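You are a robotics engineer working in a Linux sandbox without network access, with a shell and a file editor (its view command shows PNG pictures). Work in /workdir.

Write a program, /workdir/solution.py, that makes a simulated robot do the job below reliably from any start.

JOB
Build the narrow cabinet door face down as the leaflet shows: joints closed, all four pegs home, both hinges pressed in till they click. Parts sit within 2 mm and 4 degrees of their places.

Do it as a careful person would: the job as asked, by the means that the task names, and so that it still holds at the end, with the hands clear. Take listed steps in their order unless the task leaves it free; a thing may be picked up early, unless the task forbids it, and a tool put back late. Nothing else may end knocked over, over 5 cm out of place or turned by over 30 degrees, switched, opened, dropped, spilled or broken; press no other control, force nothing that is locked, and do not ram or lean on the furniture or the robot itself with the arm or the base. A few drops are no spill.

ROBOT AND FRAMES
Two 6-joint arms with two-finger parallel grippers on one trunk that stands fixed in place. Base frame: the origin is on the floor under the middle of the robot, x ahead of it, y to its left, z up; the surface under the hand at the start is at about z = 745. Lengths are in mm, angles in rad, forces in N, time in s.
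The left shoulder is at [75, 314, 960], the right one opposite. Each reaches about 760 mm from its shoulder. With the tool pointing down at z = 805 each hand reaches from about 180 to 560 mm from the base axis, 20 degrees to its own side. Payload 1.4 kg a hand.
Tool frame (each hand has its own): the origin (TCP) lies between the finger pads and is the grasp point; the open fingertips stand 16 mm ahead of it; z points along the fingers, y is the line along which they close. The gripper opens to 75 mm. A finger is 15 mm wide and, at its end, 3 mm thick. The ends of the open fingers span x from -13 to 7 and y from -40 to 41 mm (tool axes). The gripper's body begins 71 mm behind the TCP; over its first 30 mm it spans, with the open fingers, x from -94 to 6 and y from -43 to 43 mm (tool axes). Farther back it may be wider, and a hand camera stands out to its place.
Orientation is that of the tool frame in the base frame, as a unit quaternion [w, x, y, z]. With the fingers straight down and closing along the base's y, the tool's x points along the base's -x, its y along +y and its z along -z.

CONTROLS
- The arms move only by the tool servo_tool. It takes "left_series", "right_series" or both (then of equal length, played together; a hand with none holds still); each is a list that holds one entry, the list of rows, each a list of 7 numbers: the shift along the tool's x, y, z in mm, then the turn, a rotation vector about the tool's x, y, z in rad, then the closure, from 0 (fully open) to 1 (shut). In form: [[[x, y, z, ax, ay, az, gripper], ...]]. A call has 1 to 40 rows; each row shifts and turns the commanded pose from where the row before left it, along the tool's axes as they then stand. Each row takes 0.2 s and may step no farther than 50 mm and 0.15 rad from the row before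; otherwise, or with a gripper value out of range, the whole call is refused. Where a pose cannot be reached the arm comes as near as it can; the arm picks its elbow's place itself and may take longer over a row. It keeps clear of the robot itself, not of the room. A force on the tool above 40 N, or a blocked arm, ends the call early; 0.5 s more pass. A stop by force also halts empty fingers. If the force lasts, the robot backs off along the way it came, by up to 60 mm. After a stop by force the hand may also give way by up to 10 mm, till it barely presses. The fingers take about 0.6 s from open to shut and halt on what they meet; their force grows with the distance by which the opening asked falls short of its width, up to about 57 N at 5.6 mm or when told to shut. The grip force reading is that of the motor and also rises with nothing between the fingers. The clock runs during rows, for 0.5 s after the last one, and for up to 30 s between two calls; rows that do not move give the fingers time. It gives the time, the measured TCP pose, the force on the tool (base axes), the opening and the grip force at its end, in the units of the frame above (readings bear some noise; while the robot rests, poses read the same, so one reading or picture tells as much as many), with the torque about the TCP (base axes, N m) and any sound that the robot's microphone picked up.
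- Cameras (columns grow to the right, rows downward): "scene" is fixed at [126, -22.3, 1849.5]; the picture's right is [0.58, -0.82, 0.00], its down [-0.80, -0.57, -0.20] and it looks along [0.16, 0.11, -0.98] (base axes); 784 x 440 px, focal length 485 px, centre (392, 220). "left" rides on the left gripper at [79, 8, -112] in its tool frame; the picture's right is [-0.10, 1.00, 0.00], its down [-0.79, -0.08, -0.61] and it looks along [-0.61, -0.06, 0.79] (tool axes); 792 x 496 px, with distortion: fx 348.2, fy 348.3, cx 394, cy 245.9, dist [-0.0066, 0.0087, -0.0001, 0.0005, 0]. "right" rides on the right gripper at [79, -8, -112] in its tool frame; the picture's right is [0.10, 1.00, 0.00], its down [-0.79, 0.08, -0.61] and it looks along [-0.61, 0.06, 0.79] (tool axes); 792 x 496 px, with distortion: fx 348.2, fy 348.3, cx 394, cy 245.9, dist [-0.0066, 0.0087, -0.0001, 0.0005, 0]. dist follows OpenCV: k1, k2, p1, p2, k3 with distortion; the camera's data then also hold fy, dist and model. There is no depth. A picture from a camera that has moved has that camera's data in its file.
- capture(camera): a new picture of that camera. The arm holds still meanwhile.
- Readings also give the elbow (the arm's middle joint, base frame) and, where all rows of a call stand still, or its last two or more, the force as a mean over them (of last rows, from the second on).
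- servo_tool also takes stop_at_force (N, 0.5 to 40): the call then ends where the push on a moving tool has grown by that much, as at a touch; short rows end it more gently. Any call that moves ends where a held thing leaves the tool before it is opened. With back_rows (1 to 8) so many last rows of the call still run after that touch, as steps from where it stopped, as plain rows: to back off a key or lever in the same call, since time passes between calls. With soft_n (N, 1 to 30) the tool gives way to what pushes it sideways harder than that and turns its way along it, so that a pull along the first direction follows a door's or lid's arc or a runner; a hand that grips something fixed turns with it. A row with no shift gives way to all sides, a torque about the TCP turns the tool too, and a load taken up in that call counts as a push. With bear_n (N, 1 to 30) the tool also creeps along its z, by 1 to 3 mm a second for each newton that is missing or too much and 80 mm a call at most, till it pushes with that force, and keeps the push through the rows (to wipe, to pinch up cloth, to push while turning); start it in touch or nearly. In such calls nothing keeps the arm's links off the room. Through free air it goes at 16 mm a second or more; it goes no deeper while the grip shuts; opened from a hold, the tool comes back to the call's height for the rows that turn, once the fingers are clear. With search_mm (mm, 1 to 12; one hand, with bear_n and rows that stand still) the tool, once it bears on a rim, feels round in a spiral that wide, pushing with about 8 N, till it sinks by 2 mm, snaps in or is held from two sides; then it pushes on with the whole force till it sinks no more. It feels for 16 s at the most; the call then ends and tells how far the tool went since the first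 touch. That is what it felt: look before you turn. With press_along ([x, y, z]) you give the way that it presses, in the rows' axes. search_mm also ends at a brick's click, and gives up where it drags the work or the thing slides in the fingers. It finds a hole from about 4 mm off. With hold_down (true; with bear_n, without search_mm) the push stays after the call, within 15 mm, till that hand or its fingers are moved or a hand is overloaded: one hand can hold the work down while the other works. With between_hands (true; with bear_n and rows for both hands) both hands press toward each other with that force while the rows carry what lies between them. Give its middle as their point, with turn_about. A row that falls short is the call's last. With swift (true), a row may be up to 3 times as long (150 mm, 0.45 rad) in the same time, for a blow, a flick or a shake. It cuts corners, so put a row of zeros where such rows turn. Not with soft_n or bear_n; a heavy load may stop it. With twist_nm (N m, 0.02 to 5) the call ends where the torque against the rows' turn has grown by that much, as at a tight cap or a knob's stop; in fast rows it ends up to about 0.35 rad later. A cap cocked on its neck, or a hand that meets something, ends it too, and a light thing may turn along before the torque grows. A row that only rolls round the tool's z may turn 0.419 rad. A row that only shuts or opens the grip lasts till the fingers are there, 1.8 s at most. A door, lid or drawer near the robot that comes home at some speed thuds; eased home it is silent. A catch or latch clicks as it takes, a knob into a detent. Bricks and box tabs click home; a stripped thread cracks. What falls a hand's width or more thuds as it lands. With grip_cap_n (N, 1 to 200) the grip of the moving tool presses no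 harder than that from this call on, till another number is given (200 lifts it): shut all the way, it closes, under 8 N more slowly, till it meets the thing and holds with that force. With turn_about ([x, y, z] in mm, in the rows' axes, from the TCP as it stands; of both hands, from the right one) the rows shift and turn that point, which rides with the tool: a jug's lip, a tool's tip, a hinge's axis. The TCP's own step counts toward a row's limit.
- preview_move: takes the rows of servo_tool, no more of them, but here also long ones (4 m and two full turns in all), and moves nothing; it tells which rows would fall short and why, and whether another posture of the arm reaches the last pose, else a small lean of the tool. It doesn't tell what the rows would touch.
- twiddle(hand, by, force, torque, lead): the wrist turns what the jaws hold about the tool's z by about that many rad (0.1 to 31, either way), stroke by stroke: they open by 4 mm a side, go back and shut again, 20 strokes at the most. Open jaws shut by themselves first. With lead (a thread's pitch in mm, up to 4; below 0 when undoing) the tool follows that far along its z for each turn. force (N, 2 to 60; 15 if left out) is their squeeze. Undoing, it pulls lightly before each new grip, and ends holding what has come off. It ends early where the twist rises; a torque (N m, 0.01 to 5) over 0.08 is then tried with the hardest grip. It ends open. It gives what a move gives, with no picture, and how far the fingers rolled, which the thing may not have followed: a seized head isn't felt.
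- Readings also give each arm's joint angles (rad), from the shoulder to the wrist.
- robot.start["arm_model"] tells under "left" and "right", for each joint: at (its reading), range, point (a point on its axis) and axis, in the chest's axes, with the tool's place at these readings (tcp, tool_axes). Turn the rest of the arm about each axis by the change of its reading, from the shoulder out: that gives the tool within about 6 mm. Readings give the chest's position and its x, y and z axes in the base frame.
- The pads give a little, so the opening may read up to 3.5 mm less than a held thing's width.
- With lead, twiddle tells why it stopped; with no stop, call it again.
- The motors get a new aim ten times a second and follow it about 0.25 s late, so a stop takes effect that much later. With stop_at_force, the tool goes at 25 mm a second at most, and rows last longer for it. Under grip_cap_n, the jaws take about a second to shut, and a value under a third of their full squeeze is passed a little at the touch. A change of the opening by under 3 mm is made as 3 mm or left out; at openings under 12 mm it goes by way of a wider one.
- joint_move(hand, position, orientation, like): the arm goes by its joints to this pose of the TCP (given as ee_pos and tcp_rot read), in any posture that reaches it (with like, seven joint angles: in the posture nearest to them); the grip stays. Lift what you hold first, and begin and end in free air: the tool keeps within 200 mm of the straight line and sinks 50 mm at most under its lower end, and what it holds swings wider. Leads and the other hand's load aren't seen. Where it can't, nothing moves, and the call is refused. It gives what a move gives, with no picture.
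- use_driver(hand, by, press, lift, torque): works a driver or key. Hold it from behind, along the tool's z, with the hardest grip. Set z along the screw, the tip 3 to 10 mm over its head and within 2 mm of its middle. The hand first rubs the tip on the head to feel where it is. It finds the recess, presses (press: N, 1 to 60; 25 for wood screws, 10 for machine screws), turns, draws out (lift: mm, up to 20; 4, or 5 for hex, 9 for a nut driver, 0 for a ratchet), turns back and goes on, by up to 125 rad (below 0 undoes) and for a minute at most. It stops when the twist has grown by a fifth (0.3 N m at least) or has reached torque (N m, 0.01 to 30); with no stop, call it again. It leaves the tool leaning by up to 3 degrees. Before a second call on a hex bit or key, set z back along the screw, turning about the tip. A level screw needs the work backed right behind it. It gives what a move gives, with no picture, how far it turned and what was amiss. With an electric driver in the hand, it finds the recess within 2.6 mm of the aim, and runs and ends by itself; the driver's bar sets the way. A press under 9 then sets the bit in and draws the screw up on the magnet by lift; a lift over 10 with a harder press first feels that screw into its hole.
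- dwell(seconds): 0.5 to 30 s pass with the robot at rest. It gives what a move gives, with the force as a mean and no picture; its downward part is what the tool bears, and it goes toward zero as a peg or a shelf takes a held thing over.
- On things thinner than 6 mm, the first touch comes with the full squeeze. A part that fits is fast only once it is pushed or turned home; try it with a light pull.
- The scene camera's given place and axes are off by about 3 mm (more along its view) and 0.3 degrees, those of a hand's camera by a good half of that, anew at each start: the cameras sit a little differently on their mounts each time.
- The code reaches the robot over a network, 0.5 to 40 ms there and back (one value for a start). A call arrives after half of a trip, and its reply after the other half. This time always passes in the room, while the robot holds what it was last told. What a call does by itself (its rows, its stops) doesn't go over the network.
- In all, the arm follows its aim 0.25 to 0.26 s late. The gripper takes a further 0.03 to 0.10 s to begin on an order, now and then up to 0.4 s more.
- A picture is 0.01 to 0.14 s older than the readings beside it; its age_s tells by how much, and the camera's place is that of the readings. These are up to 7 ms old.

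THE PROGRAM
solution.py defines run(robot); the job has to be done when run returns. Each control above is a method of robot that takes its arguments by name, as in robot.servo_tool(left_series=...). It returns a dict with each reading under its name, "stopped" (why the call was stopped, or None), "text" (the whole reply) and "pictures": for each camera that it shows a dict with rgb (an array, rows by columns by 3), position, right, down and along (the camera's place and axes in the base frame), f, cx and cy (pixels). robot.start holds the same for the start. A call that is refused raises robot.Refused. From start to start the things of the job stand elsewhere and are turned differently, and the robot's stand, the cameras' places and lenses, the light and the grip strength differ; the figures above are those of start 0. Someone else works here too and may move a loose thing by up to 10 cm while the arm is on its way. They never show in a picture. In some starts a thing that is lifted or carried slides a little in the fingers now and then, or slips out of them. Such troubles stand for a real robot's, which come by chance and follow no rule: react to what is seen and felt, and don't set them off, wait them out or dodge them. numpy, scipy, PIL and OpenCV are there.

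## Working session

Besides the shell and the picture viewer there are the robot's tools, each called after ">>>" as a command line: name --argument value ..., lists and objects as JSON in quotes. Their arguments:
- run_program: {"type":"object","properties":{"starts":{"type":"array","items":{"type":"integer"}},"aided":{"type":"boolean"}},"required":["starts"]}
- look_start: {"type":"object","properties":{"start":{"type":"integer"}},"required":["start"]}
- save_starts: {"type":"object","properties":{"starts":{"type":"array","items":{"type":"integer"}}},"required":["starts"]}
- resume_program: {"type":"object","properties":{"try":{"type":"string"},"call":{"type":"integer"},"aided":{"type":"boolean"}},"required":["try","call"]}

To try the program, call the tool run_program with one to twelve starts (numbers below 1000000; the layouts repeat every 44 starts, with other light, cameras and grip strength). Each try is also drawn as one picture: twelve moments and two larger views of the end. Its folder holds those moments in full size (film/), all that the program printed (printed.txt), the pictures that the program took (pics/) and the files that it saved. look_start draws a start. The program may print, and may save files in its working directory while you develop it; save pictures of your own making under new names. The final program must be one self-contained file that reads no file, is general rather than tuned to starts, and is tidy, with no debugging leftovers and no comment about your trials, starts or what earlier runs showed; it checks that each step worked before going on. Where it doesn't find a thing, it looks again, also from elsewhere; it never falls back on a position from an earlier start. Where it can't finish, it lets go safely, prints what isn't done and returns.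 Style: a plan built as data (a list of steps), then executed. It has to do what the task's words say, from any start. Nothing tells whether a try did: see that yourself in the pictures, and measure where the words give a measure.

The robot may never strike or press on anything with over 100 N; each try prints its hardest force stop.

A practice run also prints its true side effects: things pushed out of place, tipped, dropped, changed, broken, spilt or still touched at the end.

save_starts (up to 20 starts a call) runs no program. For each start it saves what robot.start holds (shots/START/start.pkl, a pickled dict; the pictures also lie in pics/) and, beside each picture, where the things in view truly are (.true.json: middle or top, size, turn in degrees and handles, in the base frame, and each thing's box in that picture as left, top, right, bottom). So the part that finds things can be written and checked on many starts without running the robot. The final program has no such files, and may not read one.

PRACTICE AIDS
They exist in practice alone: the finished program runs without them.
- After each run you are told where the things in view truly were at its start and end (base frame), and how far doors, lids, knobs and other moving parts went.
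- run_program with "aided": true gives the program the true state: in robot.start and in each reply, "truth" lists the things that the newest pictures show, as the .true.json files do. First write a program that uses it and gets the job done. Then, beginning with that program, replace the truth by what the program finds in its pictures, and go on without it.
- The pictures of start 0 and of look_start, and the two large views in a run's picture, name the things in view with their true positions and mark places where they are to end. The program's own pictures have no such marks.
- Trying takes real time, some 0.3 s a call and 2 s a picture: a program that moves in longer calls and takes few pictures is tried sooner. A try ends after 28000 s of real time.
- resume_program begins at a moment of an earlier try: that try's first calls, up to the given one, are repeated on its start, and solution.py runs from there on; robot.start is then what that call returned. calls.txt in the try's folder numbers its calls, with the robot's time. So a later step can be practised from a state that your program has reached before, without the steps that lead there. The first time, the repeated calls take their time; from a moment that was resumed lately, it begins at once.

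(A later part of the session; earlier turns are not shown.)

```bash
cd /workdir; cat src/p7_parts.py src/p8_hands.py
```

```text
from p6_shop import *
# ---------------------------------------------------------------- the parts and how they are gripped

PEG_LYING = pose(ry(np.pi / 2), (0, 0, 3.75))


class Grip:
    """A tool pose in a part's frame, with the part's width between the fingers; slant is how level the camera's sight of it is."""

    def __init__(self, yaw, pitch, centre, depth, width, cost, frame=np.eye(4)):
        R = rz(yaw) @ ry(pitch) @ DOWN
        self.T = frame @ pose(R, np.array(centre) + R @ (depth * FINGER_AXIS - FINGERTIP))
        self.width, self.cost, self.slant = width, cost, np.linalg.norm(unit(apply(self.T, (79, 0, -112)))[:2])


def flat_grips(yaw, width, height, shifts, most=40, clear=3.0, cost=0.0, frame=np.eye(4)):
    """Grips from above, leaning by most degrees at most, on a part that lies on the board, with the fingertips just clear of that."""
    grips = []
    for flip, pitch, shift in itertools.product((0, np.pi), np.arange(-most, most + 1, 10) * DEG, shifts):
        depth = (height - clear - 6.5 * abs(np.sin(pitch))) / -(ry(pitch) @ DOWN @ FINGER_AXIS)[2]
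        grips.append(Grip(yaw + flip, pitch, rz(yaw) @ (shift, 0, height), depth, width, cost + (pitch / 0.6) ** 2 + (shift / 30) ** 2, frame))
    return grips


def hinge_grips():
    """Grips on the hinge's arm, and across its cup for where the arm cannot be got at."""
    holds = ((58, 11), (58, 5), (66, 4), (50, 5), (42, 6.5), (34, 5), (47, 1.5))
    grips = [Grip(flip, pitch * DEG, (1, 0, height), depth, 16, (11 - depth) / 10 + (depth < 4))
             for flip in (0, np.pi) for pitch in range(-150, 151, 10) for height, depth in holds]
    grips += [Grip(flip, pitch * DEG, (0, 0, 3), 3, 35, 5) for flip in (0, np.pi) for pitch in range(-130, 131, 10)]
    return [grip for grip in grips if clearance(hand_body(grip.width + 4), grip.T, HINGE, np.eye(4)) > 1.0]


def peg_grips():
    """Grips on the peg's upper end, some so slanting that they take it lying; and plain ones to lay it elsewhere."""
    holds = [(pitch, 31, 7 - abs(pitch) / 25, (pitch / 35) ** 2) for pitch in range(-50, 51, 10)]
    holds += [(side * pitch, 29, depth, 4) for side in (1, -1) for pitch, depth in ((45, -2.2), (52, -1.2), (60, -0.3))]
    grips = [Grip(yaw * DEG, pitch * DEG, (0, 0, height), depth, 8, cost) for yaw in range(0, 360, 15) for pitch, height, depth, cost in holds]
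    middle = inv(PEG_LYING) @ at(x=18)
    grips += flat_grips(0, 8, 4, (0, -12, 12), 30, 2.2, 1, middle)
    return grips + [grip for yaw in (78, 90, 102) for grip in flat_grips(yaw * DEG, 36, 4, (-5, 0, 5), 10, 2.2, 5 + (yaw != 90), middle)]


def door_parts():
    def around(span, step):
        return np.arange(0, span, step) * DEG

    level = np.eye(4)
    stile = flat_grips(np.pi / 2, 52, 10, (0, -20, 20, -40, 40))
    rail = flat_grips(0, 52, 10, (0,)) + [Grip(yaw, pitch * DEG, (0, 0, 19), 4.5 - abs(pitch) / 12, 48, 6)
                                          for yaw in (np.pi / 2, -np.pi / 2) for pitch in (-20, 0, 20)]
    rail += flat_grips(0, 34, 9.5, (-41, 41), 30, cost=8)
    hinge, hinge_rests = hinge_grips(), [(level, around(360, 30)), (FLANGE_DOWN, around(360, 15))]
    peg, peg_rests = peg_grips(), [(level, [0]), (PEG_LYING, around(180, 15) + np.pi / 2)]
    parts = [Thing('bored stile', BORED_STILE, 0.5, 1.5, [(level, around(360, 4))], 2, stile),
             Thing('plain stile', PLAIN_STILE, 0.4, 1.6, [(level, around(360, 4))], 2, stile),
             Thing('panel', PANEL, 0.5, 0.6, [(level, around(360, 5))], 1, flat_grips(np.pi / 2, 59, 9, (0, -20, 20)))]
    parts += [Thing('rail', RAIL, 0.47, 0.3, [(level, around(180, 12))], 2, rail) for _ in range(2)]
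    parts += [Thing('hinge', HINGE, 0.3, 0.6, hinge_rests, 1, hinge, [(FLANGE_UP, around(360, 15))]) for _ in range(2)]
    return parts + [Thing('peg', PEG, 0.45, 0.0, peg_rests, 1, peg) for _ in range(4)]
from p7_parts import *
# ---------------------------------------------------------------- picking up, carrying and setting down

SNUG, ROOMY, WIDE = 9, 15, 22
GRASPED = variances(0.7, 0.7, 0.3, 0.004, 0.004, 0.008)
PINCHED = variances(1, 1, 0, 0, 0, 0.015)
SET_DOWN = variances(2, 2, 0.1, 0.001, 0.001, 0.03)
SPARE_SPOTS = list(itertools.product((-90, -130, -170, -210), range(-300, 301, 60)))


class Hands(Shop):
    """Chooses grips and arms, and moves things from place to place, by way of spare spots where one grip won't do."""

    # ---- choosing

    def rough_costs(self, thing, places, finesse=1.0):
        """For each place, arm and grip: how awkward that is for the joints; a stretched arm is unsteady."""
        tools = np.array(places)[:, None] @ np.array([grip.T for grip in thing.grips])
        lowest = (tools[..., 2, :3] @ hand_body(0).corners.T).min(-1) + tools[..., 2, 3]
        floor = np.array([min(BOARD_Z, apply(T, thing.shape.corners)[:, 2].min()) for T in places])
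        costs = []
        for arm in self.arms:
            q = np.array([self.chart.rough_joints(arm.hand, at(z=z) @ tools) for z in (0, 45)])
            room = np.nan_to_num(np.minimum(q - np.maximum(JOINT_LOW, (-9, -9, 0.45, -9, -9, -9)), JOINT_HIGH - q), nan=-1).min(0)
            cost = 2 * np.exp(-room / 0.15).sum(-1) + 10 * finesse * np.exp(-room[..., 2] / 0.2) + [grip.cost for grip in thing.grips]
            costs.append(np.where((room.min(-1) > 0.09) & (lowest > floor[:, None] + 0.5), cost, np.inf))
        return np.concatenate(costs, 1)

    def leeway(self, thing, T, grip, spare=SNUG):
        """How near the open hand comes to other things on its way down to this grip."""
        body, tool = hand_body(min(75, grip.width + spare)), T @ grip.T
        if self.room(body, tool, [(self.bench.T, GROUND)], 2) < 0.5:
            return 0.0
        others = self.clutter(thing)
        return min(self.room(body, raised(tool, z), others, 12) for z in (0, 15, 35))

    def spare_places(self, thing):
        """Where the thing may be let go on the board, each with the place in which it then comes to rest."""
        places, rests = [], thing.rests + [fall for fall in thing.falls if fall[0] is thing.rest_like(thing.T)]
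        for (rest, _), (x, y), yaw in itertools.product(rests, SPARE_SPOTS, np.arange(0, 360, 30) * DEG):
            if thing.shape is PEG and (tilt_of(thing.T) < 1 or np.cos(yaw) > -0.4 if tilt_of(rest) else yaw):
                continue
            T = at(yaw=yaw) @ rest
            T[:2, 3] += (x, y) - apply(T, thing.shape.middle)[:2]
            if self.on_board(thing, self.bench.T @ T, 4):
                places.append((T, T))
                if thing.shape is HINGE and not tilt_of(rest):
                    places.append((T @ at(x=-16) @ pose(ry(-15 * DEG)) @ at(x=16), T))
        return places

    def is_free(self, thing, T, room=12):
        in_the_open = apply(T, thing.shape.corners)[:, 0].min() > ROBOT.high[0] + 11
        return in_the_open and self.room(thing.shape, T, self.clutter(thing), room) >= room

    def choose(self, thing, goals, most):
        """The cost and the first move of the easiest way to any goal: arm, grip, and the goal or else a spare place.

        A goal is a list of places that the thing has to pass in one grip. A flat part that is to be fitted
        had better be laid level first.
        """
        spare, count = self.spare_places(thing), len(thing.grips)
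        drops = [self.bench.T @ drop for drop, _ in spare]
        rests = [self.bench.T @ rest for _, rest in spare]
        tables = {'start': ([[thing.T]], self.rough_costs(thing, [thing.T])),
                  'goal': ([[place.T for place in goal] for goal in goals],
                           np.array([self.rough_costs(thing, [place.T for place in goal], 2).max(0) for goal in goals])),
                  'drop': ([[T] for T in drops], self.rough_costs(thing, drops)),
                  'rest': ([[T] for T in rests], self.rough_costs(thing, rests))}
        start, goal, drop, rest = (costs for _, costs in tables.values())
        goal += np.tile([0 if thing.shape.bright else 3 * grip.slant ** 6 + 8 * max(0, 0.45 - grip.slant) for grip in thing.grips], 2)
        for grip in thing.snags:
            start += np.tile([4 * np.exp(-np.linalg.norm(gap(grip.T, other.T) * (1, 1, 1, 30, 30, 30)) / 8) for other in thing.grips], 2)
        checked = set()
        for _ in range(1500):
            held, links = [start[0]], []
            for _ in range(most):
                down = held[-1] + drop
                up = down.min(1)[:, None] + 4 + rest
                held.append(up.min(0))
                links.append((up.argmin(0), down.argmin(1)))
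            totals = np.array(held)[:, None] + goal
            totals[0] += 20 * (thing.shape.bright and tilt_of(thing.T) > 0.03 and len(goals[0]) > 1)
            hops, g, k = np.unravel_index(totals.argmin(), totals.shape)
            if np.isinf(totals.min()):
                break
            way = [('goal', g, k)]
            for spots, grips in links[:hops][::-1]:
                way += [('rest', spots[k], k), ('drop', spots[k], grips[spots[k]])]
                k = grips[spots[k]]
            way.append(('start', 0, k))
            fresh = [entry for entry in way if entry not in checked]
            if not fresh:
                target = goals[g] if not hops else [Place(self.bench, T) for T in spare[way[-2][1]]]
                return totals.min(), self.arms[k // count], thing.grips[k % count], target, not hops
            for table, row, k in fresh:
                checked.add((table, row, k))
                places, costs = tables[table]
                if table == 'drop' and not self.is_free(thing, places[row][0]):
                    costs[row] = np.inf
                    continue
                room = min(self.leeway(thing, T, thing.grips[k % count]) for T in places[row])
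                cost = 8 * np.exp((1 - room) / 2.5) if room >= 1 else np.inf
                for twin in (k % count, k % count + count):
                    costs[row, twin] += cost
                    checked.add((table, row, twin))
        return np.inf, None, None, None, False

    # ---- handling

    def lift_for(self, thing, tool):
        """How far the hand has to rise for its fingertips to be over the thing."""
        return apply(thing.T, thing.shape.corners)[:, 2].max() - apply(tool, FINGERTIP)[2]

    def reach(self, arm, T):
        q = arm.joints(T, 0.02)
        if q is None:
            raise OutOfReach('the %s arm cannot reach that far' % arm.hand)
        self.travel(arm, q)

    def take(self, arm, thing, grip):
        spare = max((WIDE, ROOMY, SNUG), key=lambda spare: min(spare / 2, self.leeway(thing, thing.T, grip, spare)))
        lift = self.lift_for(thing, thing.T @ grip.T)
        thing.snags.append(grip)
        self.open(arm, grip.width + spare)
        self.reach(arm, raised(thing.T @ grip.T, lift + 22))
        for height in (lift + 5, 0):
            seen = thing in self.look(arm, thing).seen or thing.seat
            self.make_sure(thing, seen and np.linalg.norm(arm.miss(thing.T @ grip.T)[3:]) < 0.5, 'is not where it was')
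            arm.straight(raised(thing.T @ grip.T, height))
        arm.settle(thing.T @ grip.T, (1.2, 1.2, 1.0, 0.015, 0.015, 0.015), FINGERTIP, tries=5)
        self.make_sure(thing, np.linalg.norm(arm.miss(thing.T @ grip.T, FINGERTIP)[:3]) < 3.5, 'is not reached by the fingers')
        if thing.shape is PEG and tilt_of(thing.T) > 1:
            arm.stoop(2.5 - arm.miss(thing.T @ grip.T, FINGERTIP)[2], FINGERTIP)
        arm.grip(0)
        self.chart.loosen(thing, PINCHED)
        self.make_sure(thing, -5 < arm.opening - grip.width < 2.5, 'is not between the fingers')
        seen = thing in self.look(arm, thing).seen or thing.shape is PEG
        note('took', thing.name, arm.hand, seen, arm.opening, arm.miss(thing.T @ grip.T, FINGERTIP) * (1, 1, 1, 57, 57, 57))
        self.make_sure(thing, seen and np.linalg.norm(arm.miss(thing.T @ grip.T, FINGERTIP) * (1, 1, 1, 5, 5, 5)) < 5.3, 'has dodged the fingers')
        arm.load, arm.hold, arm.width = thing, inv(arm.tool) @ thing.T, arm.opening
        if thing.shape is PEG:
            arm.hold = nudge(inv(grip.T), gap(inv(grip.T), arm.hold) * (1, 0, 1, 0, 1, 0))
        thing.T, thing.seat, thing.slack = thing.T, None, GRASPED * (1 if thing.shape.bright else 4)
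        thing.sure, arm.pinch = True, apply(inv(arm.hold), FINGERTIP)
        if not thing.joined:
            self.pick_up(arm)
        thing.snags.clear()

    def pick_up(self, arm):
        """Lifts the load, first drawing it out from under the robot's own shelf if it reaches that far."""
        start = arm.tool
        under = ROBOT.high[0] + 5 - apply(arm.load.T, arm.load.shape.corners)[:, 0].min()
        if under > 4 and arm.joints(at(x=under, z=12) @ start, 0.02) is not None:
            arm.straight(raised(start, 11), free=False)
            start = at(x=under) @ start
            arm.straight(raised(start, 13), free=False)
        arm.straight(raised(start, 24))
        self.check_load(arm)

    @staticmethod
    def make_sure(thing, holds, trouble):
        if not holds:
            thing.lose()
            raise Setback('the %s %s' % (thing.name, trouble))

    def open(self, arm, opening):
        if abs(arm.opening - min(opening, 75)) > 3:
            arm.grip(opening)

    def check_load(self, arm):
        """Looks at the load, which has to be in the hand still and, unless it is a peg, plain to see and not far slid."""
        view, thing = self.look(arm), arm.load
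        slid = np.linalg.norm(apply(inv(arm.hold), FINGERTIP) - arm.pinch) > 11 and thing.shape is HINGE and not thing.joined
        if not arm.holds or slid or thing.shape is not PEG and thing not in view.seen:
            raise Setback('the %s is not safe in the hand' % thing.name)

    def tool_for(self, arm, place):
        return place.T @ inv(arm.hold)

    def steer(self, arm, place, point, tolerance, way=UP, **how):
        """Brings a point of the load to its place, and looks again until the pictures agree."""
        for _ in range(3):
            arm.settle(self.tool_for(arm, place), tolerance, apply(arm.hold, point), way, **how)
            self.check_load(arm)
            if abs(arm.astray(self.tool_for(arm, place), tolerance, apply(arm.hold, point), way)[0]).max() < 1.3:
                return True
        return False

    def lower(self, arm, place, height=20):
        """Carries the load over its place and down to just above it."""
        self.reach(arm, self.tool_for(arm, place.moved(z=height)))
        self.check_load(arm)
        arm.straight(self.tool_for(arm, place.moved(z=3)))

    def let_go(self, arm, spare, rest=None, spread=SET_DOWN):
        """Opens the hand and lifts it clear; rest is where the load will settle. Returns whether it is seen there."""
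        thing, T = arm.load, arm.tool @ arm.hold
        if rest:
            self.chart.tie(thing, rest.base, spread, rest.offset)
        elif thing.shape.bright:
            self.chart.put(thing, at(*T[:2, 3], BOARD_Z, yaw_of(T)), spread)
        else:
            self.chart.put(thing, T, variances(1, 1, 2, 0.02, 0.02, 0.02))
        arm.load = None
        arm.unburden()
        arm.grip(arm.opening + spare + 2)
        arm.straight(raised(arm.tool, self.lift_for(thing, arm.tool) + 15), free=False)
        arm.resync()
        return self.watch(arm, thing)

    def touch_down(self, arm, drop, rest):
        arm.straight(self.tool_for(arm, drop.moved(z=3)))
        arm.settle(self.tool_for(arm, drop.moved(z=2)), (2, 2, 1, 0.015, 0.015, 0.03), arm.hold[:3, 3])
        arm.straight(self.tool_for(arm, drop.moved(z=-0.5)), free=False)
        return self.let_go(arm, SNUG, rest)

    def set_down(self, arm, drop, rest):
        thing = arm.load
        self.reach(arm, self.tool_for(arm, drop.moved(z=20)))
        self.check_load(arm)
        if not self.touch_down(arm, drop, rest):
            thing.lose()
            self.make_sure(thing, self.confirm(thing), 'did not stay where it was put')

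    def fetch(self, things, goals):
        """Gets the handiest of some things into a hand that can take it along a goal; returns the arm and that goal."""
        for _ in range(6):
            ways = [(*self.choose(thing, goals, 0 if thing.joined else 3), thing) for thing in things]
            cost, arm, grip, target, final, thing = min(ways, key=lambda way: way[0])
            thing.known = thing.joined or np.isfinite(cost)
            self.make_sure(thing, np.isfinite(cost), 'lies where no grip takes it to its place')
            note('fetch', thing.name, arm.hand, cost, final, self.in_door(thing.T)[:3, 3], tilt_of(thing.T) / DEG, 'grip', grip.T[:3, 3], grip.T[:3, 2])
            self.take(arm, thing, grip)
            if final:
                return arm, target
            self.set_down(arm, *target)
            things = [thing]
        raise Setback('the %s keeps coming to lie wrong' % thing.name)

    def move_aside(self, thing, zones):
        """Sets the thing down on a spare spot or near where it lies, outside the first of some zones that allows it."""
        here = inv(self.bench.T) @ thing.T
        shifts = itertools.product(range(-120, 121, 20), repeat=2)
        rests = [at(*here[:2, 3] + shift, 0, yaw_of(here)) @ thing.rests[-int(tilt_of(here) > 1)][0] for shift in shifts]
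        rests = [T for T in rests if self.on_board(thing, self.bench.T @ T, 4)]
        rests += [rest for drop, rest in self.spare_places(thing) if drop is rest]
        for zone, room in itertools.product(zones, (25, 10)):
            goals = [[Place(self.bench, T)] for T in rests
                     if clearance(thing.shape, T, zone, np.eye(4), 12) >= 12 and self.is_free(thing, self.bench.T @ T, room)]
            if goals and self.choose(thing, goals, 1)[0] < 40:
                arm, (rest,) = self.fetch([thing], goals)
                return self.set_down(arm, rest, rest)
        raise Setback('there is no room to put the %s aside' % thing.name)

    def unload(self, arm):
        """Leaves what the hand holds in its joint, or else on the nearest free spot, level if the hand can do that."""
        thing = arm.load
        if thing.joined:
            return self.let_go(arm, 5)
        self.rise(arm, apply(thing.T, thing.shape.corners)[:, 2].min(), 24)
        here = inv(self.bench.T) @ thing.T
        rest = thing.rest_like(here)
        heading = np.arctan2(here[1, 2], here[0, 2]) if thing.shape is PEG and tilt_of(rest) else yaw_of(here)
        spots = sorted([tuple(here[:2, 3])] + SPARE_SPOTS, key=lambda spot: np.linalg.norm(spot - here[:2, 3]))
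        for R, (x, y), turn in itertools.product((rz(heading) @ rest[:3, :3], here[:3, :3]), spots, (0, -0.6, 0.6)):
            place = Place(self.bench, pose(rz(turn) @ R, (x, y, -(thing.shape.corners @ R[2]).min())))
            tool = self.tool_for(arm, place)
            if self.on_board(thing, place.T, 15) and self.is_free(thing, place.T) and all(
                    arm.joints(raised(tool, z)) is not None for z in (0, 45)) and self.room(
                    hand_body(arm.opening + SNUG), tool, self.obstacles(), 1) > -1:
                self.reach(arm, raised(tool, 20))
                self.look(arm)
                return self.touch_down(arm, place, place)
        self.shove(arm, raised(arm.tool, -150), -UP, 2, arm.hold[:3, 3], 6.0)
        arm.ease(-UP)
        self.let_go(arm, SNUG)
        thing.lose()

    @staticmethod
    def rise(arm, z, height):
        """Lifts the hand straight up till what is now at z is height over the board, or as far as the arm reaches."""
        for share in (1, 0.6, 0.3):
            above = raised(arm.tool, share * max(0, BOARD_Z + height - z))
            if arm.joints(above, 0.015) is not None:
                return arm.straight(above, free=False)

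    def fallen(self, thing):
        """Takes a thing that has left the hand to lie right below."""
        T = at(yaw=yaw_of(thing.T)) if thing.shape.bright else pose(thing.T[:3, :3])
        T[:2, 3] = thing.T[:2, 3]
        self.chart.put(thing, raised(T, self.floor(thing, T) - apply(T, thing.shape.corners)[:, 2].min()), SET_DOWN)

    def free_hands(self, height):
        """After a setback: sets down what is held, notes what was lost, and lifts the hands to a height."""
        for arm in self.arms:
            if arm.hand in self.parked:
                continue
            arm.follow([arm.q + arm.give], free=False)
            arm.unburden()
            if arm.load:
                arm.load.lose()
            if arm.holds:
                self.unload(arm)
            elif arm.load and not arm.load.joined:
                self.fallen(arm.load)
            arm.load = None
            if arm.opening < 74 and arm.closure > 0.95:
                arm.grip(arm.opening + SNUG)
            self.rise(arm, apply(arm.tool, FINGERTIP)[2], height)
            arm.resync()

    # ---- pushing

    def shove(self, arm, tool, way, most, point, step=3.0, enough=0.4, haste=1.0, play=1.3):
        """Moves along way toward the pose tool, pressing harder while it sticks; returns how far it stays short.

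        Where it strays by more than play it first goes back into line, and presses sideways if that did not help.
        """
        force, aside, strayed, waits = 0.0, np.zeros(3), np.zeros(3), 0
        with contextlib.suppress(Blocked):
            for _ in range(60):
                miss = arm.miss(tool, point)[:3]
                short = miss @ way
                across = (miss - short * way) * (1, 1, 0.4 if arm.load else 1)
                note('shove', short, force, (arm.miss(tool, point) * (1, 1, 1, 1000, 1000, 1000)).round(1), aside, arm.force)
                if short < enough or force > most or np.linalg.norm(arm.force) > most + 11:
                    break
                astray = np.linalg.norm(across) > play * (1 + 0.2 * waits) and np.linalg.norm(aside) < 1.5
                if astray and across @ strayed > 0.5 * strayed @ strayed:
                    aside = aside + 0.15 * across
                elif across @ aside < np.linalg.norm(aside):
                    aside = aside * 0.5 * (across @ aside > 0)
                strayed, waits = across * astray, (waits + 1) * astray
                ahead = 0 if astray else min(step, short + 0.5)
                arm.straight(at(*way * (ahead - short)) @ tool, force=way * force + aside, point=point, free=False, pace=8.0)
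                gained = short - arm.miss(tool, point)[:3] @ way
                if not astray:
                    force += haste * (0.35 * force + 1 if gained < 0.3 * ahead else -0.4 * force if gained > 1.3 * ahead else 0)
        return arm.miss(tool, point)[:3] @ way

    @staticmethod
    def push_postures(height):
        """Tool poses against an edge of some height, with opening and cost: spread fingers head on, or shut ones side on."""
        postures = [(ry(pitch * DEG) @ DOWN, 70, abs(pitch + 32) / 57) for pitch in range(-40, -14, 5)]
        postures += [(ry(pitch * DEG) @ rz(yaw * DEG) @ DOWN, 0, 1.5 + abs(pitch + 22) / 57) for pitch in (-10, -20, -30) for yaw in (90, -90)]
        for R, opening, cost in postures:
            fingers = Body(hand_body(opening).solids[:2], 1.0).points @ R.T
            lift = 4.5 - fingers[:, 2].min()
            yield pose(R, (-fingers[fingers[:, 2] + lift < height, 0].max(), 0, lift)), opening, cost

    def push(self, edge, height, distance, most, haste=1.0):
        """Pushes a part's edge by distance along its x; returns how far the fingers went beyond where the edge was."""
        options = []
        for (offset, opening, cost), arm in itertools.product(self.push_postures(height), self.arms):
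            tools = [edge.T @ at(x=x, z=z) @ offset for x, z in ((-5, 30), (-5, 0), (distance, 0))]
            joints = [arm.joints(T, 0.1) for T in tools]
            room = min(self.room(hand_body(opening), T, self.clutter(), 10) for T in tools[:2])
            if all(q is not None for q in joints) and room > 1.5:
                options.append((cost - room / 20 + 4 * np.exp(-(joints[2][2] - 0.5) / 0.3), arm, offset, opening))
        if not options:
            raise Setback('no room to push')
        _, arm, offset, opening = min(options, key=lambda option: option[0])
        note('push', arm.hand, opening, offset[:3, 2], offset[:3, 3])
        self.open(arm, opening)
        self.reach(arm, edge.T @ at(x=-5, z=30) @ offset)
        self.look(arm)
        arm.straight(edge.T @ at(x=-5) @ offset)
        arm.settle(edge.T @ at(x=-5) @ offset, (1.5, 1.5, 1, 0.02, 0.02, 0.012), FINGERTIP)
        way = edge.T[:3, 0]
        short = self.shove(arm, edge.T @ at(x=distance) @ offset, way, most, FINGERTIP, 4.0, haste=haste, play=2.2)
        arm.ease(way, 3)
        arm.straight(at(*(-5 * way + 30 * UP)) @ arm.tool, free=False)
        arm.resync()
        return distance - short
```

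```bash
cd /workdir; cat src/p9_job.py
```

```text
from p8_hands import *
# ---------------------------------------------------------------- the job

DOOR_ZONE = Body([box((-185, 30), (-168, 168), (0, 80))], 10)
MOST_TRIES = 12
PANEL_PLAY = 2.0
PUSHED = variances(5, 2, 0.1, 0.001, 0.001, 0.02)
HOPS = ((0, 0), (-1.2, 0), (0, 0), (1.2, 0), (-0.5, 1.2), (-0.5, -1.2), (-2.5, 0), (0, 0))
IN_HOLE = variances(0.6, 0.6, 1, 0.02, 0.02, 0.001)


class Job(Hands):
    def __init__(self, robot):
        super().__init__(robot, door_parts())
        self.bored, self.plain, self.panel = self.things[:3]
        self.rails, self.hinges, self.pegs = self.things[3:5], self.things[5:7], self.things[7:]
        self.views, self.passed, self.tries, self.left = [], set(), collections.Counter(), []
        self.stands, self.frame_y, self.panel_range = collections.deque(AROUND), None, np.array([-PANEL_PLAY, PANEL_PLAY])

    def on_bench(self, x, y, z=10.0):
        return apply(self.bench.T, (x, y, z))

    def first_look(self, arm):
        """Looks for the bored stile from high above, before anything is known of the arm's errors."""
        side = SIDE[arm.hand]
        guesses = [at(x, y, BOARD_Z, yaw) for x in (440, 500, 560, 620) for y in (-80, 50, 180) for yaw in (-0.08, 0, 0.08)]
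        for x, y, z, pitch in ((370, 40 + 90 * side, 940, -25), (340, 40 + 30 * side, 980, -12), (420, 40 + 150 * side, 970, -32)):
            self.travel(arm, inverse(arm.hand, pose(ry(pitch * DEG) @ DOWN, (x, y, z))))
            view = self.picture(arm)
            fit = locate(view, BORED_STILE, guesses, variances(60, 60, 40, 0.12, 0.12, 0.12), 90, (), 12)
            fit = refine(view, BORED_STILE, fit.T, fit.T, variances(60, 60, 40, 0.12, 0.12, 0.12), (), (12, 8, 5, 3, 2, 2))
            if fit.score < 0.65 or fit.shown < 0.5:
                continue
            if not self.bored.known:
                self.chart.put(self.bored, at(*fit.T[:2, 3], BOARD_Z, yaw_of(fit.T)), FLAT + variances(60, 60, 0, 0, 0, 0))
                self.chart.tie(self.bench, self.bored, variances(1, 1, 0.05, 0.0003, 0.0003, 0.003))
                self.bored.known = self.bench.known = True
            self.chart.update(view, self.bored, fit)
            self.measure(view, self.bench)
            return
        raise Setback('the bored stile is not to be seen')

    def calibrate(self, hand):
        arm = self.arms[hand == 'left']
        side = SIDE[hand]
        self.first_look(arm)
        views = []
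        for y, distance, toward in ((40, 300, (-0.5, -0.4, 0.8)), (100, 260, (-0.4, 0.5, 0.8)), (0, 240, (-0.8, 0.2, 0.55))):
            views.append(self.look_at(self.on_bench(0, y * side), distance, arms=[arm], toward=unit(np.array(toward) * (1, side, 1)), unlike=views))
        spots = {'left': ((-190, 120), (-190, 340), (0, 360)), 'right': ((-190, -130), (-190, -300), (-50, -290))}[hand]
        for x, y in spots:
            self.views.append(self.look_at(self.on_bench(x, y), 330, arms=[arm], toward=unit(np.array([-0.3, 0, 1.0]))))

    def survey(self):
        for hand in ('right', 'left'):
            self.calibrate(hand)
        for peg, (x, y) in zip(self.pegs, PEG_STORE):
            self.chart.tie(peg, self.bench, variances(1, 1, 0.3, 0.01, 0.01, 0.001), at(x, y))
            peg.known, peg.missed, peg.sure = True, False, True
        for thing in [self.panel, self.plain] + self.rails + self.hinges:
            self.spot(self.views, thing)
        self.views = []

    def refresh(self):
        """Finds what has gone missing; nothing is fitted while a thing that was seen before lies nobody knows where."""
        for thing in self.things:
            if thing.missed and not thing.seat and not self.find(thing) and thing.sure:
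                thing.missed = True
                self.tries[self.left[0]] += 3
                raise Setback('the %s is lost' % thing.name)

    def loose(self, things):
        """Those of the things that are still to be fitted; if none of them has been found, they are sought anew."""
        things = [thing for thing in things if not thing.joined]
        found = [thing for thing in things if thing.known] or [thing for thing in things[:1] if self.find(thing)]
        if not found:
            self.tries[self.left[0]] += 3
            raise Setback('the %s is not to be found' % things[0].name)
        return found

    def choice(self, things, seat, reach):
        """The one of several like things that has entered this joint, or else the loose ones."""
        return [thing for thing in things if thing.joined and np.linalg.norm(self.off(thing, seat)[:2]) < reach] or self.loose(things)

    def in_door(self, T):
        return inv(self.bored.T) @ T

    def stir(self):
        """Allows for the door having been pushed, and its parts against each other."""
        parts = [self.bored] + [thing for thing in self.resting() if thing.joined and not thing.seat]
        self.chart.jolt(parts, STIRRED)
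        for thing in parts:
            self.chart.loosen(thing, STIRRED / 9)

    def review(self, thing):
        """Looks at a thing from above after it was pushed."""
        thing.missed = thing not in self.inspect(thing, 200).seen

    def report(self):
        note('door', *['%s %s %.1f;' % (t.name[:3], self.in_door(t.T)[:3, 3].round(1), yaw_of(self.in_door(t.T)) / DEG) for t in self.things if t.joined and not t.seat], 'stile', (inv(self.bench.T) @ self.bored.T)[:3, 3].round(1))

    def make_room(self, xs, ys, *but):
        zone = Body([box(xs, ys, (0, 80))], 10)
        for thing in self.resting(self.bored, *but):
            if not thing.joined and clearance(thing.shape, thing.T, zone, self.bench.T, 1) < 0:
                self.move_aside(thing, (DOOR_ZONE, zone))

    @staticmethod
    def off(thing, seat):
        """How far a thing lies from a seat, along the axes of the seat's base."""
        return gap(seat.offset, inv(seat.base.T) @ thing.T)

    def miss(self, things, seats, *tolerance):
        """How many tolerances the best placed of the things lies from the nearest of the seats."""
        return min([np.inf] + [abs(self.off(thing, seat) / tolerance).max() for thing in things if thing.known for seat in seats])

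    # ---- the bored stile

    def bored_miss(self):
        if self.panel.seat:
            return 0.0
        return self.miss([self.bored], [Place(self.bench, at(x=2))], 7, 12, 3, 0.05, 0.05, 0.035)

    def lay_bored(self):
        self.make_room((-62, 30), (-168, 168))
        if self.miss(self.loose([self.bored]), [Place(self.bench, at(x=-12))], 18, 11, 3, 0.05, 0.05, 0.12) > 1:
            arm, (place,) = self.fetch([self.bored], [[Place(self.bench, at(x=-12))]])
            self.set_down(arm, place, place)
        x = (inv(self.bench.T) @ self.bored.T)[0, 3]
        self.push(Place(self.bench, at(x - 26)), 19, 8 - x, 5)
        self.chart.tie(self.bored, self.bench, PUSHED, at(x=5))
        self.review(self.bored)

    # ---- the rails

    def rail_seat(self, side):
        return Place(self.bored, at(-50, 124 * side, 0, np.pi * (side < 0)))

    def rail_miss(self, side):
        return self.miss(self.rails, [self.rail_seat(side)], 1.6, 1.5, 2, 0.05, 0.05, 0.035)

    def fit_rail(self, side):
        seat = self.rail_seat(side)
        rail = min(self.choice(self.rails, seat, 60), key=lambda rail: np.linalg.norm(self.off(rail, seat)[:2]))
        before, tip = seat.moved(-32, -2 * side), (52 * side, 0, 9.5)
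        if not rail.joined:
            self.make_room((-145, -26), (80 * side, 168 * side), rail)
        views = []
        while rail.facing < 1.2 and not rail.joined and len(views) < 4:
            side_on = rail.T[:3, 1] * (-1) ** len(views) * -np.sign(rail.T[0, 1] + 1e-9)
            views.append(self.inspect(rail, 170, side_on + UP, views))
        arm, _ = self.fetch([rail], [[seat] if rail.joined else [before, seat]])
        if not rail.joined:
            self.lower(arm, before)
            self.steer(arm, before.moved(z=1.2), tip, (1.5, 0.7, 0.7, 0.012, 0.012, 0.01))
        rail.joined, ahead = True, self.bored.T[:3, 0]
        for outward in (0.3, 0.9, -0.4, 1.6):
            if self.off(rail, seat)[0] < -18:
                arm.straight(self.tool_for(arm, seat.moved(-25, self.off(rail, seat)[1])), 3.0, free=False, pace=4.0)
                self.stir()
                self.steer(arm, seat.moved(-25, outward * side), tip, (1.5, 0.5, 1.2, 0.015, 0.015, 0.012), free=False)
            self.shove(arm, self.tool_for(arm, seat.moved(7, outward * side)), ahead, 5, apply(arm.hold, tip))
            arm.ease(ahead)
            self.stir()
            self.check_load(arm)
            note('depth', self.off(rail, seat))
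            if self.off(rail, seat)[0] > -3:
                break
        self.let_go(arm, WIDE)
        self.report()
        tell('rail', 'bored')

    # ---- the panel

    def panel_seats(self):
        return [Place(self.bored, at(-50, 0, 0, yaw)) for yaw in (0, np.pi)]

    def panel_miss(self):
        return self.miss([self.panel], self.panel_seats(), 2.2, 6, 2, 0.05, 0.05, 0.03)

    def enter_panel(self):
        self.make_room((-162, -26), (-112, 112), self.panel)
        goals = [[seat.moved(-60), seat.moved(-22)] for seat in self.panel_seats()]
        arm, (before, inside) = self.fetch([self.panel] if self.panel.joined else self.loose([self.panel]), goals)
        if self.panel.joined:
            arm.straight(self.tool_for(arm, before.moved(z=0.5)), 4.0, free=False, pace=6.0)
        else:
            self.lower(arm, before)
        self.steer(arm, before.moved(z=1.2), (0, 0, 9), (1.5, 0.7, 0.7, 0.004, 0.012, 0.008))
        ahead = self.bored.T[:3, 0]
        arm.straight(self.tool_for(arm, before.moved(z=-0.5)), free=False)
        self.panel.joined = True
        self.shove(arm, self.tool_for(arm, inside.moved(z=-0.5)), ahead, 3, arm.hold[:3, 3], enough=2, play=2.2)
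        arm.ease(ahead)
        self.stir()
        self.let_go(arm, 6)
        self.report()
        tell('rail', 'bored', 'panel')

    def has_entered(self, thing, x):
        return thing.joined and not thing.missed and self.in_door(thing.T)[0, 3] > x

    def push_home(self, thing, x, beyond, most):
        """Pushes a part that has entered its joints on to x, and beyond that if the door gives way."""
        T, (half, _, height) = self.in_door(thing.T), thing.shape.high
        self.push(Place(self.bored, at(T[0, 3] - half, T[1, 3])), height, x - T[0, 3] + beyond, most)
        self.chart.tie(thing, self.bored, PUSHED, at(x, T[1, 3], 0, np.pi * (T[0, 0] < 0)))
        self.stir()
        self.review(thing)
        self.report()
        tell('rail', 'stile', 'panel')

    def fit_panel(self):
        if not self.has_entered(self.panel, -85):
            self.enter_panel()
        if self.has_entered(self.panel, -85):
            self.push_home(self.panel, -50, 0.3, 4)

    # ---- the plain stile

    def plain_seat(self):
        return Place(self.bored, at(-100, 0, 0, np.pi))

    def plain_miss(self):
        return self.miss([self.plain], [self.plain_seat()], 1.4, 2, 2, 0.05, 0.05, 0.01)

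    def tips(self):
        """The y of the rails' free tenons, the right one first."""
        return np.sort([apply(T, (-52 * np.sign(T[0, 0]), 0, 0))[1] for T in (self.in_door(rail.T) for rail in self.rails)])

    def enter_plain(self):
        """Sets the plain stile on both tenons, or else leaves it loose in front of them."""
        self.make_room((-182, -74), (-160, 160), self.plain)
        goal = [self.plain_seat().moved(x) for x in (-32, -22)]
        arm, _ = self.fetch([self.plain] if self.plain.joined else self.loose([self.plain]), [goal])
        if self.plain.joined:
            arm.straight(self.tool_for(arm, goal[0].moved(z=0.5)), 4.0, free=False, pace=6.0)
        else:
            self.lower(arm, goal[0])
        note('tips', self.tips())
        before, inside = (place.moved(y=self.tips().mean()) for place in goal)
        self.steer(arm, before.moved(z=1.2), (0, 0, 9), (1.5, 0.4, 0.7, 0.005, 0.012, 0.005))
        ahead = self.bored.T[:3, 0]
        self.plain.joined = True
        for aside in (0, 1, -1, 2, -2):
            arm.settle(self.tool_for(arm, before.moved(2, aside, 0.3)), (1.5, 0.4, 0.8, 0.006, 0.015, 0.006), arm.hold[:3, 3], free=False)
            self.shove(arm, self.tool_for(arm, inside.moved(6, aside, -0.3)), ahead, 4, arm.hold[:3, 3], enough=1)
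            arm.ease(ahead)
            self.stir()
            self.check_load(arm)
            self.report()
            if self.has_entered(self.plain, -120):
                break
        else:
            arm.straight(self.tool_for(arm, before.moved(-10, 0, 0.3)), 4.0, free=False, pace=6.0)
            self.plain.joined = False
        self.let_go(arm, 5)
        self.report()

    def fit_plain(self):
        if not self.has_entered(self.plain, -120):
            right, left = self.tips()
            if abs(left - right - 248) > (3.2, 1.5, 9)[self.tries[self.left[0]] % 3] and not self.plain.joined:
                self.fit_rail(1 if abs(left - 124) > abs(right + 124) else -1)
            self.enter_plain()
        if self.has_entered(self.plain, -122.5):
            for thing in self.rails + [self.panel]:
                seats = self.panel_seats() if thing is self.panel else [self.rail_seat(side) for side in (1, -1)]
                thing.seat = min(seats, key=lambda seat: np.linalg.norm(self.off(thing, seat)))
            self.push_home(self.plain, -100, 8, 12)

    # ---- pegs and hinges

    def find_hole(self, arm, seat, rim, twist, hops):
        """Sets the load's end into its hole, whose rim lies so high over the seat; tries around, most along the line of sight."""
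        thing = arm.load
        note('hold', arm.hand, arm.hold[:3, 3], rotvec(arm.tool[:3, :3] @ DOWN) / DEG)
        self.lower(arm, seat.moved(z=rim + 1), 16)
        for far, aside in HOPS[:hops]:
            fall, sight = arm.fall(arm.hold[:3, 3]), unit((thing.T - arm.tool @ self.chart.mount[arm.hand])[:3, 3] * (1, 1, 0))
            hole = seat.moved(*(far * sight + aside * np.cross(UP, sight)) @ seat.base.T[:3, :3])
            over = hole.moved(*(rim * UP - 3 * fall) @ seat.base.T[:3, :3])
            self.steer(arm, over, (0, 0, 0), (0.35, 0.35, 1.2, 0.02, 0.02, twist), fall)
            note('over', self.off(thing, over), arm.hold[:3, 3], np.sqrt(np.diag(thing.slack))[:3])
            arm.stoop(self.off(thing, seat)[2] - rim + 3, arm.hold[:3, 3])
            note('stooped', self.off(thing, seat), arm.force)
            self.shove(arm, self.tool_for(arm, hole.moved(z=rim - 7)), -UP, 4, arm.hold[:3, 3], 2.5)
            arm.ease(-UP)
            self.check_load(arm)
            note('touch', self.off(thing, seat), arm.hold[:3, 3])
            if self.off(thing, seat)[2] < rim - 3:
                thing.joined = True
                return
            arm.straight(raised(arm.tool, 3), free=False)
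        raise Setback('the %s does not find its hole' % thing.name)

    def seated_miss(self, things, seat):
        return 0.0 if any(thing.seat and np.linalg.norm(self.off(thing, seat)[:3]) < 1 for thing in things) else np.inf

    def peg_seat(self, stile, side):
        return Place(self.bored, at(-12, 124 * side, 3)) if stile == 'bored' else Place(self.plain, at(-12, -124 * side, 3))

    def peg_miss(self, *hole):
        return self.seated_miss(self.pegs, self.peg_seat(*hole))

    def gauge_peg(self, peg, seat):
        """Looks how high a peg stands in its hole; one that is not there is lost."""
        views, places = [], [seat.moved(z=z) for z in range(0, 17, 2)]
        for side in (0, 0.5, -0.5):
            views.append(self.look_at(apply(seat.T, (0, 0, 30)), 190, toward=unit(np.array([-0.7, side, 1])), unlike=views))
            fits = [refine(views[-1], PEG, place.T, place.T, IN_HOLE, self.screens(views[-1], peg), (3, 2)) for place in places]
            fit = max(fits, key=lambda fit: fit.merit)
            height = gap(seat.T, fit.T)[2]
            note('gauged', height, np.array([fit.merit for fit in fits]))
            tell('peg')
            if fit.merit > 0.72:
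                peg.seat = seat.moved(z=height * (height > 1.5))
                return
        peg.T, peg.seat, peg.joined = peg.T, None, False
        self.make_sure(peg, False, 'is not in its hole')

    def press_peg(self, arm, seat):
        """Presses the held peg down its hole, drawing the stile toward the rail; returns how high it still stands."""
        for force in (7, 13, 19, 26):
            self.shove(arm, self.tool_for(arm, seat.moved(-0.8, 0, -3)), -UP, 4, arm.hold[:3, 3], 3.0)
            arm.press(force, arm.hold[:3, 3])
            arm.ease(-UP, 0)
            self.stir()
            self.check_load(arm)
            height = self.off(arm.load, seat)[2]
            note('pressed', force, self.off(arm.load, seat), arm.hold[:3, 3])
            if height < 1.5 or height > 7 and force > 7:
                break
        return height

    def fit_peg(self, *hole):
        seat = self.peg_seat(*hole)
        pegs, askew = self.choice(self.pegs, seat, 10), self.off(self.plain, self.plain_seat())
        if pegs[0].joined or 124 * abs(askew[5]) - askew[0] > 0.9:
            self.push_home(self.plain, -100, 8, 12)
        if pegs[0].joined:
            self.gauge_peg(pegs[0], seat)
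            if self.peg_miss(*hole) < 1:
                return
        low = 9 * all(tilt_of(peg.T) > 1 for peg in pegs)
        goals = [[Place(seat.base, seat.offset @ at(z=z, yaw=yaw * DEG)) for z in (20, low)] for yaw in range(0, 360, 360 if pegs[0].joined else 15)]
        arm, (over, _) = self.fetch(pegs, goals)
        peg, turned, height = arm.load, over.moved(z=-20), 8.0
        if not peg.joined:
            self.find_hole(arm, turned, 16, 0.05, 8)
        try:
            if not low or self.room(hand_body(arm.opening), self.tool_for(arm, turned), self.clutter(), 1) > 0:
                height = self.press_peg(arm, turned)
        finally:
            peg.seat = seat.moved(z=max(height, 2))
        self.let_go(arm, SNUG)
        self.gauge_peg(peg, seat)

    def hinge_seat(self, side):
        return Place(self.bored, at(3.5, 62 * side, 8))

    def hinge_miss(self, side):
        return self.seated_miss(self.hinges, self.hinge_seat(side))

    def fit_hinge(self, side):
        seat = self.hinge_seat(side)
        arm, _ = self.fetch(self.choice(self.hinges, seat, 15), [[seat.moved(z=15), seat]])
        hinge, arm.heard = arm.load, ''
        if not hinge.joined:
            self.find_hole(arm, seat, 11, 0.012, 4)
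        try:
            self.shove(arm, self.tool_for(arm, seat.moved(z=-2)), -UP, 4, arm.hold[:3, 3], 3.0)
            for force in (10, 16, 22, 27, 32, 37, 42):
                if not arm.clicked and -arm.force[2] < 34 and self.off(hinge, seat)[2] > -14:
                    arm.press(force, arm.hold[:3, 3])
                    note('press', force, self.off(hinge, seat), arm.force, arm.heard, arm.reply['stopped'])
        finally:
            hinge.seat = seat if arm.clicked else None
        arm.ease(-UP)
        self.stir()
        if not hinge.seat:
            self.check_load(arm)
            arm.straight(self.tool_for(arm, seat.moved(z=25)), 3.0, free=False, pace=6.0)
            hinge.joined = False
            raise Setback('the hinge does not click')
        self.let_go(arm, SNUG)
        tell('hinge', 'stile')

    # ---- centring the panel, which the closed frame hides

    def centre_miss(self):
        return abs(self.panel_range).max() / 1.1

    def gauge_frame(self):
        """Measures the frame's y on the bench, always from one place. The panel stays on the board till a rail drags it."""
        self.stir()
        view = self.look_at(self.on_bench(-20, 195), 230, self.bored, arms=self.arms[1:], toward=unit(np.array(self.stands[0])))
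        if self.bored not in view.seen or self.bench not in view.seen:
            self.stands.rotate(-1)
            self.frame_y, self.panel_range = None, np.array([-PANEL_PLAY, PANEL_PLAY])
            raise Setback('the door is not to be seen against the bench')
        y = apply(inv(self.bench.T) @ self.bored.T, (-50, 0, 0))[1]
        moved, self.frame_y = 0.0 if self.frame_y is None else y - self.frame_y, y
        self.panel_range = np.clip(self.panel_range - moved, -PANEL_PLAY, PANEL_PLAY)
        note('gauge', y, moved, self.panel_range, self.bench in view.seen)
        tell('stile', 'panel')
        return moved

    def centre_panel(self):
        """Slides the frame till the panel has to lie against one rail, then back by half of its play."""
        self.gauge_frame()
        lost = {1: 0.0, -1: 0.0}
        for _ in range(5):
            if self.centre_miss() > 1:
                doubt = np.ptp(self.panel_range)
                shift = self.panel_range.mean() if doubt < 1.2 else np.copysign(doubt + 0.5, -self.frame_y)
                way = int(np.sign(shift))
                end = Place(self.bored, at(-50, -150 * way, 0, way * np.pi / 2))
                went = self.push(end, 19, abs(shift) + lost[way], 6, 0.15 if doubt < 1.2 else 0.5)
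                self.bored.T, self.plain.T = (at(*end.T[:3, 0] * (went - lost[way])) @ T for T in (self.bored.T, self.plain.T))
                lost[way] = np.clip(went - way * self.gauge_frame(), -2, 3)
                note('slid', shift, went, lost)

    # ---- carrying out a plan

    def attempt(self, action, *args, recoveries=3):
        """Runs an action and returns whether it worked; after a setback, frees the hands."""
        try:
            action(*args)
            return True
        except Exception as trouble:
            print('Setback: %s' % trouble)
            note('SETBACK %s' % trouble, '' if isinstance(trouble, Setback) else 'CRASH ' + __import__('traceback').format_exc())
            height = 160 if isinstance(trouble, OutOfReach) else 90
        if recoveries:
            self.attempt(self.free_hands, height, recoveries=recoveries - 1)
        return False

    def undone(self, plan):
        """The steps from the first one that is not done; one that has passed its check is allowed more slack."""
        for k, step in enumerate(plan):
            if step.miss(self, *step.args) > (3 if step in self.passed else 1):
                return plan[k:]
            if step not in self.passed: note('PASSED', step.name); checkpoint(step)
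            self.passed.add(step)
        return []

    def advance(self, plan):
        self.tries[self.left[0]] += 1
        self.refresh()
        self.left = self.undone(plan)
        for step in self.left[:1]:
            if self.tries[step] < MOST_TRIES:
                note('STEP', step.name, self.tries[step], step.miss(self, *step.args))
                step.do(self, *step.args)

    def execute(self, plan):
        """Works at the first step that is not done, till all are done or one has failed too often; returns the rest."""
        self.left = plan
        if any(self.attempt(self.survey) for _ in range(3)):
            for _ in range(6 * len(plan)):
                if self.left and self.tries[self.left[0]] < MOST_TRIES:
                    self.attempt(self.advance, plan)
        for arm in self.arms:
            any(self.attempt(self.park, arm) for _ in range(2))
        return self.left


Step = collections.namedtuple('Step', 'name miss do args')

PLAN = [Step('bored stile against the fence', Job.bored_miss, Job.lay_bored, ()),
        Step('left rail', Job.rail_miss, Job.fit_rail, (1,)),
        Step('right rail', Job.rail_miss, Job.fit_rail, (-1,)),
        Step('panel', Job.panel_miss, Job.fit_panel, ()),
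        Step('plain stile', Job.plain_miss, Job.fit_plain, ()),
        Step('far left peg', Job.peg_miss, Job.fit_peg, ('bored', 1)),
        Step('far right peg', Job.peg_miss, Job.fit_peg, ('bored', -1)),
        Step('near right peg', Job.peg_miss, Job.fit_peg, ('plain', -1)),
        Step('near left peg', Job.peg_miss, Job.fit_peg, ('plain', 1)),
        Step('left hinge', Job.hinge_miss, Job.fit_hinge, (1,)),
        Step('right hinge', Job.hinge_miss, Job.fit_hinge, (-1,)),
        Step('panel centred', Job.centre_miss, Job.centre_panel, ())]


def run(robot):
    left = Job(robot).execute(PLAN)
    print('Not done: ' + ', '.join(step.name for step in left) if left else 'The door is built.')
```

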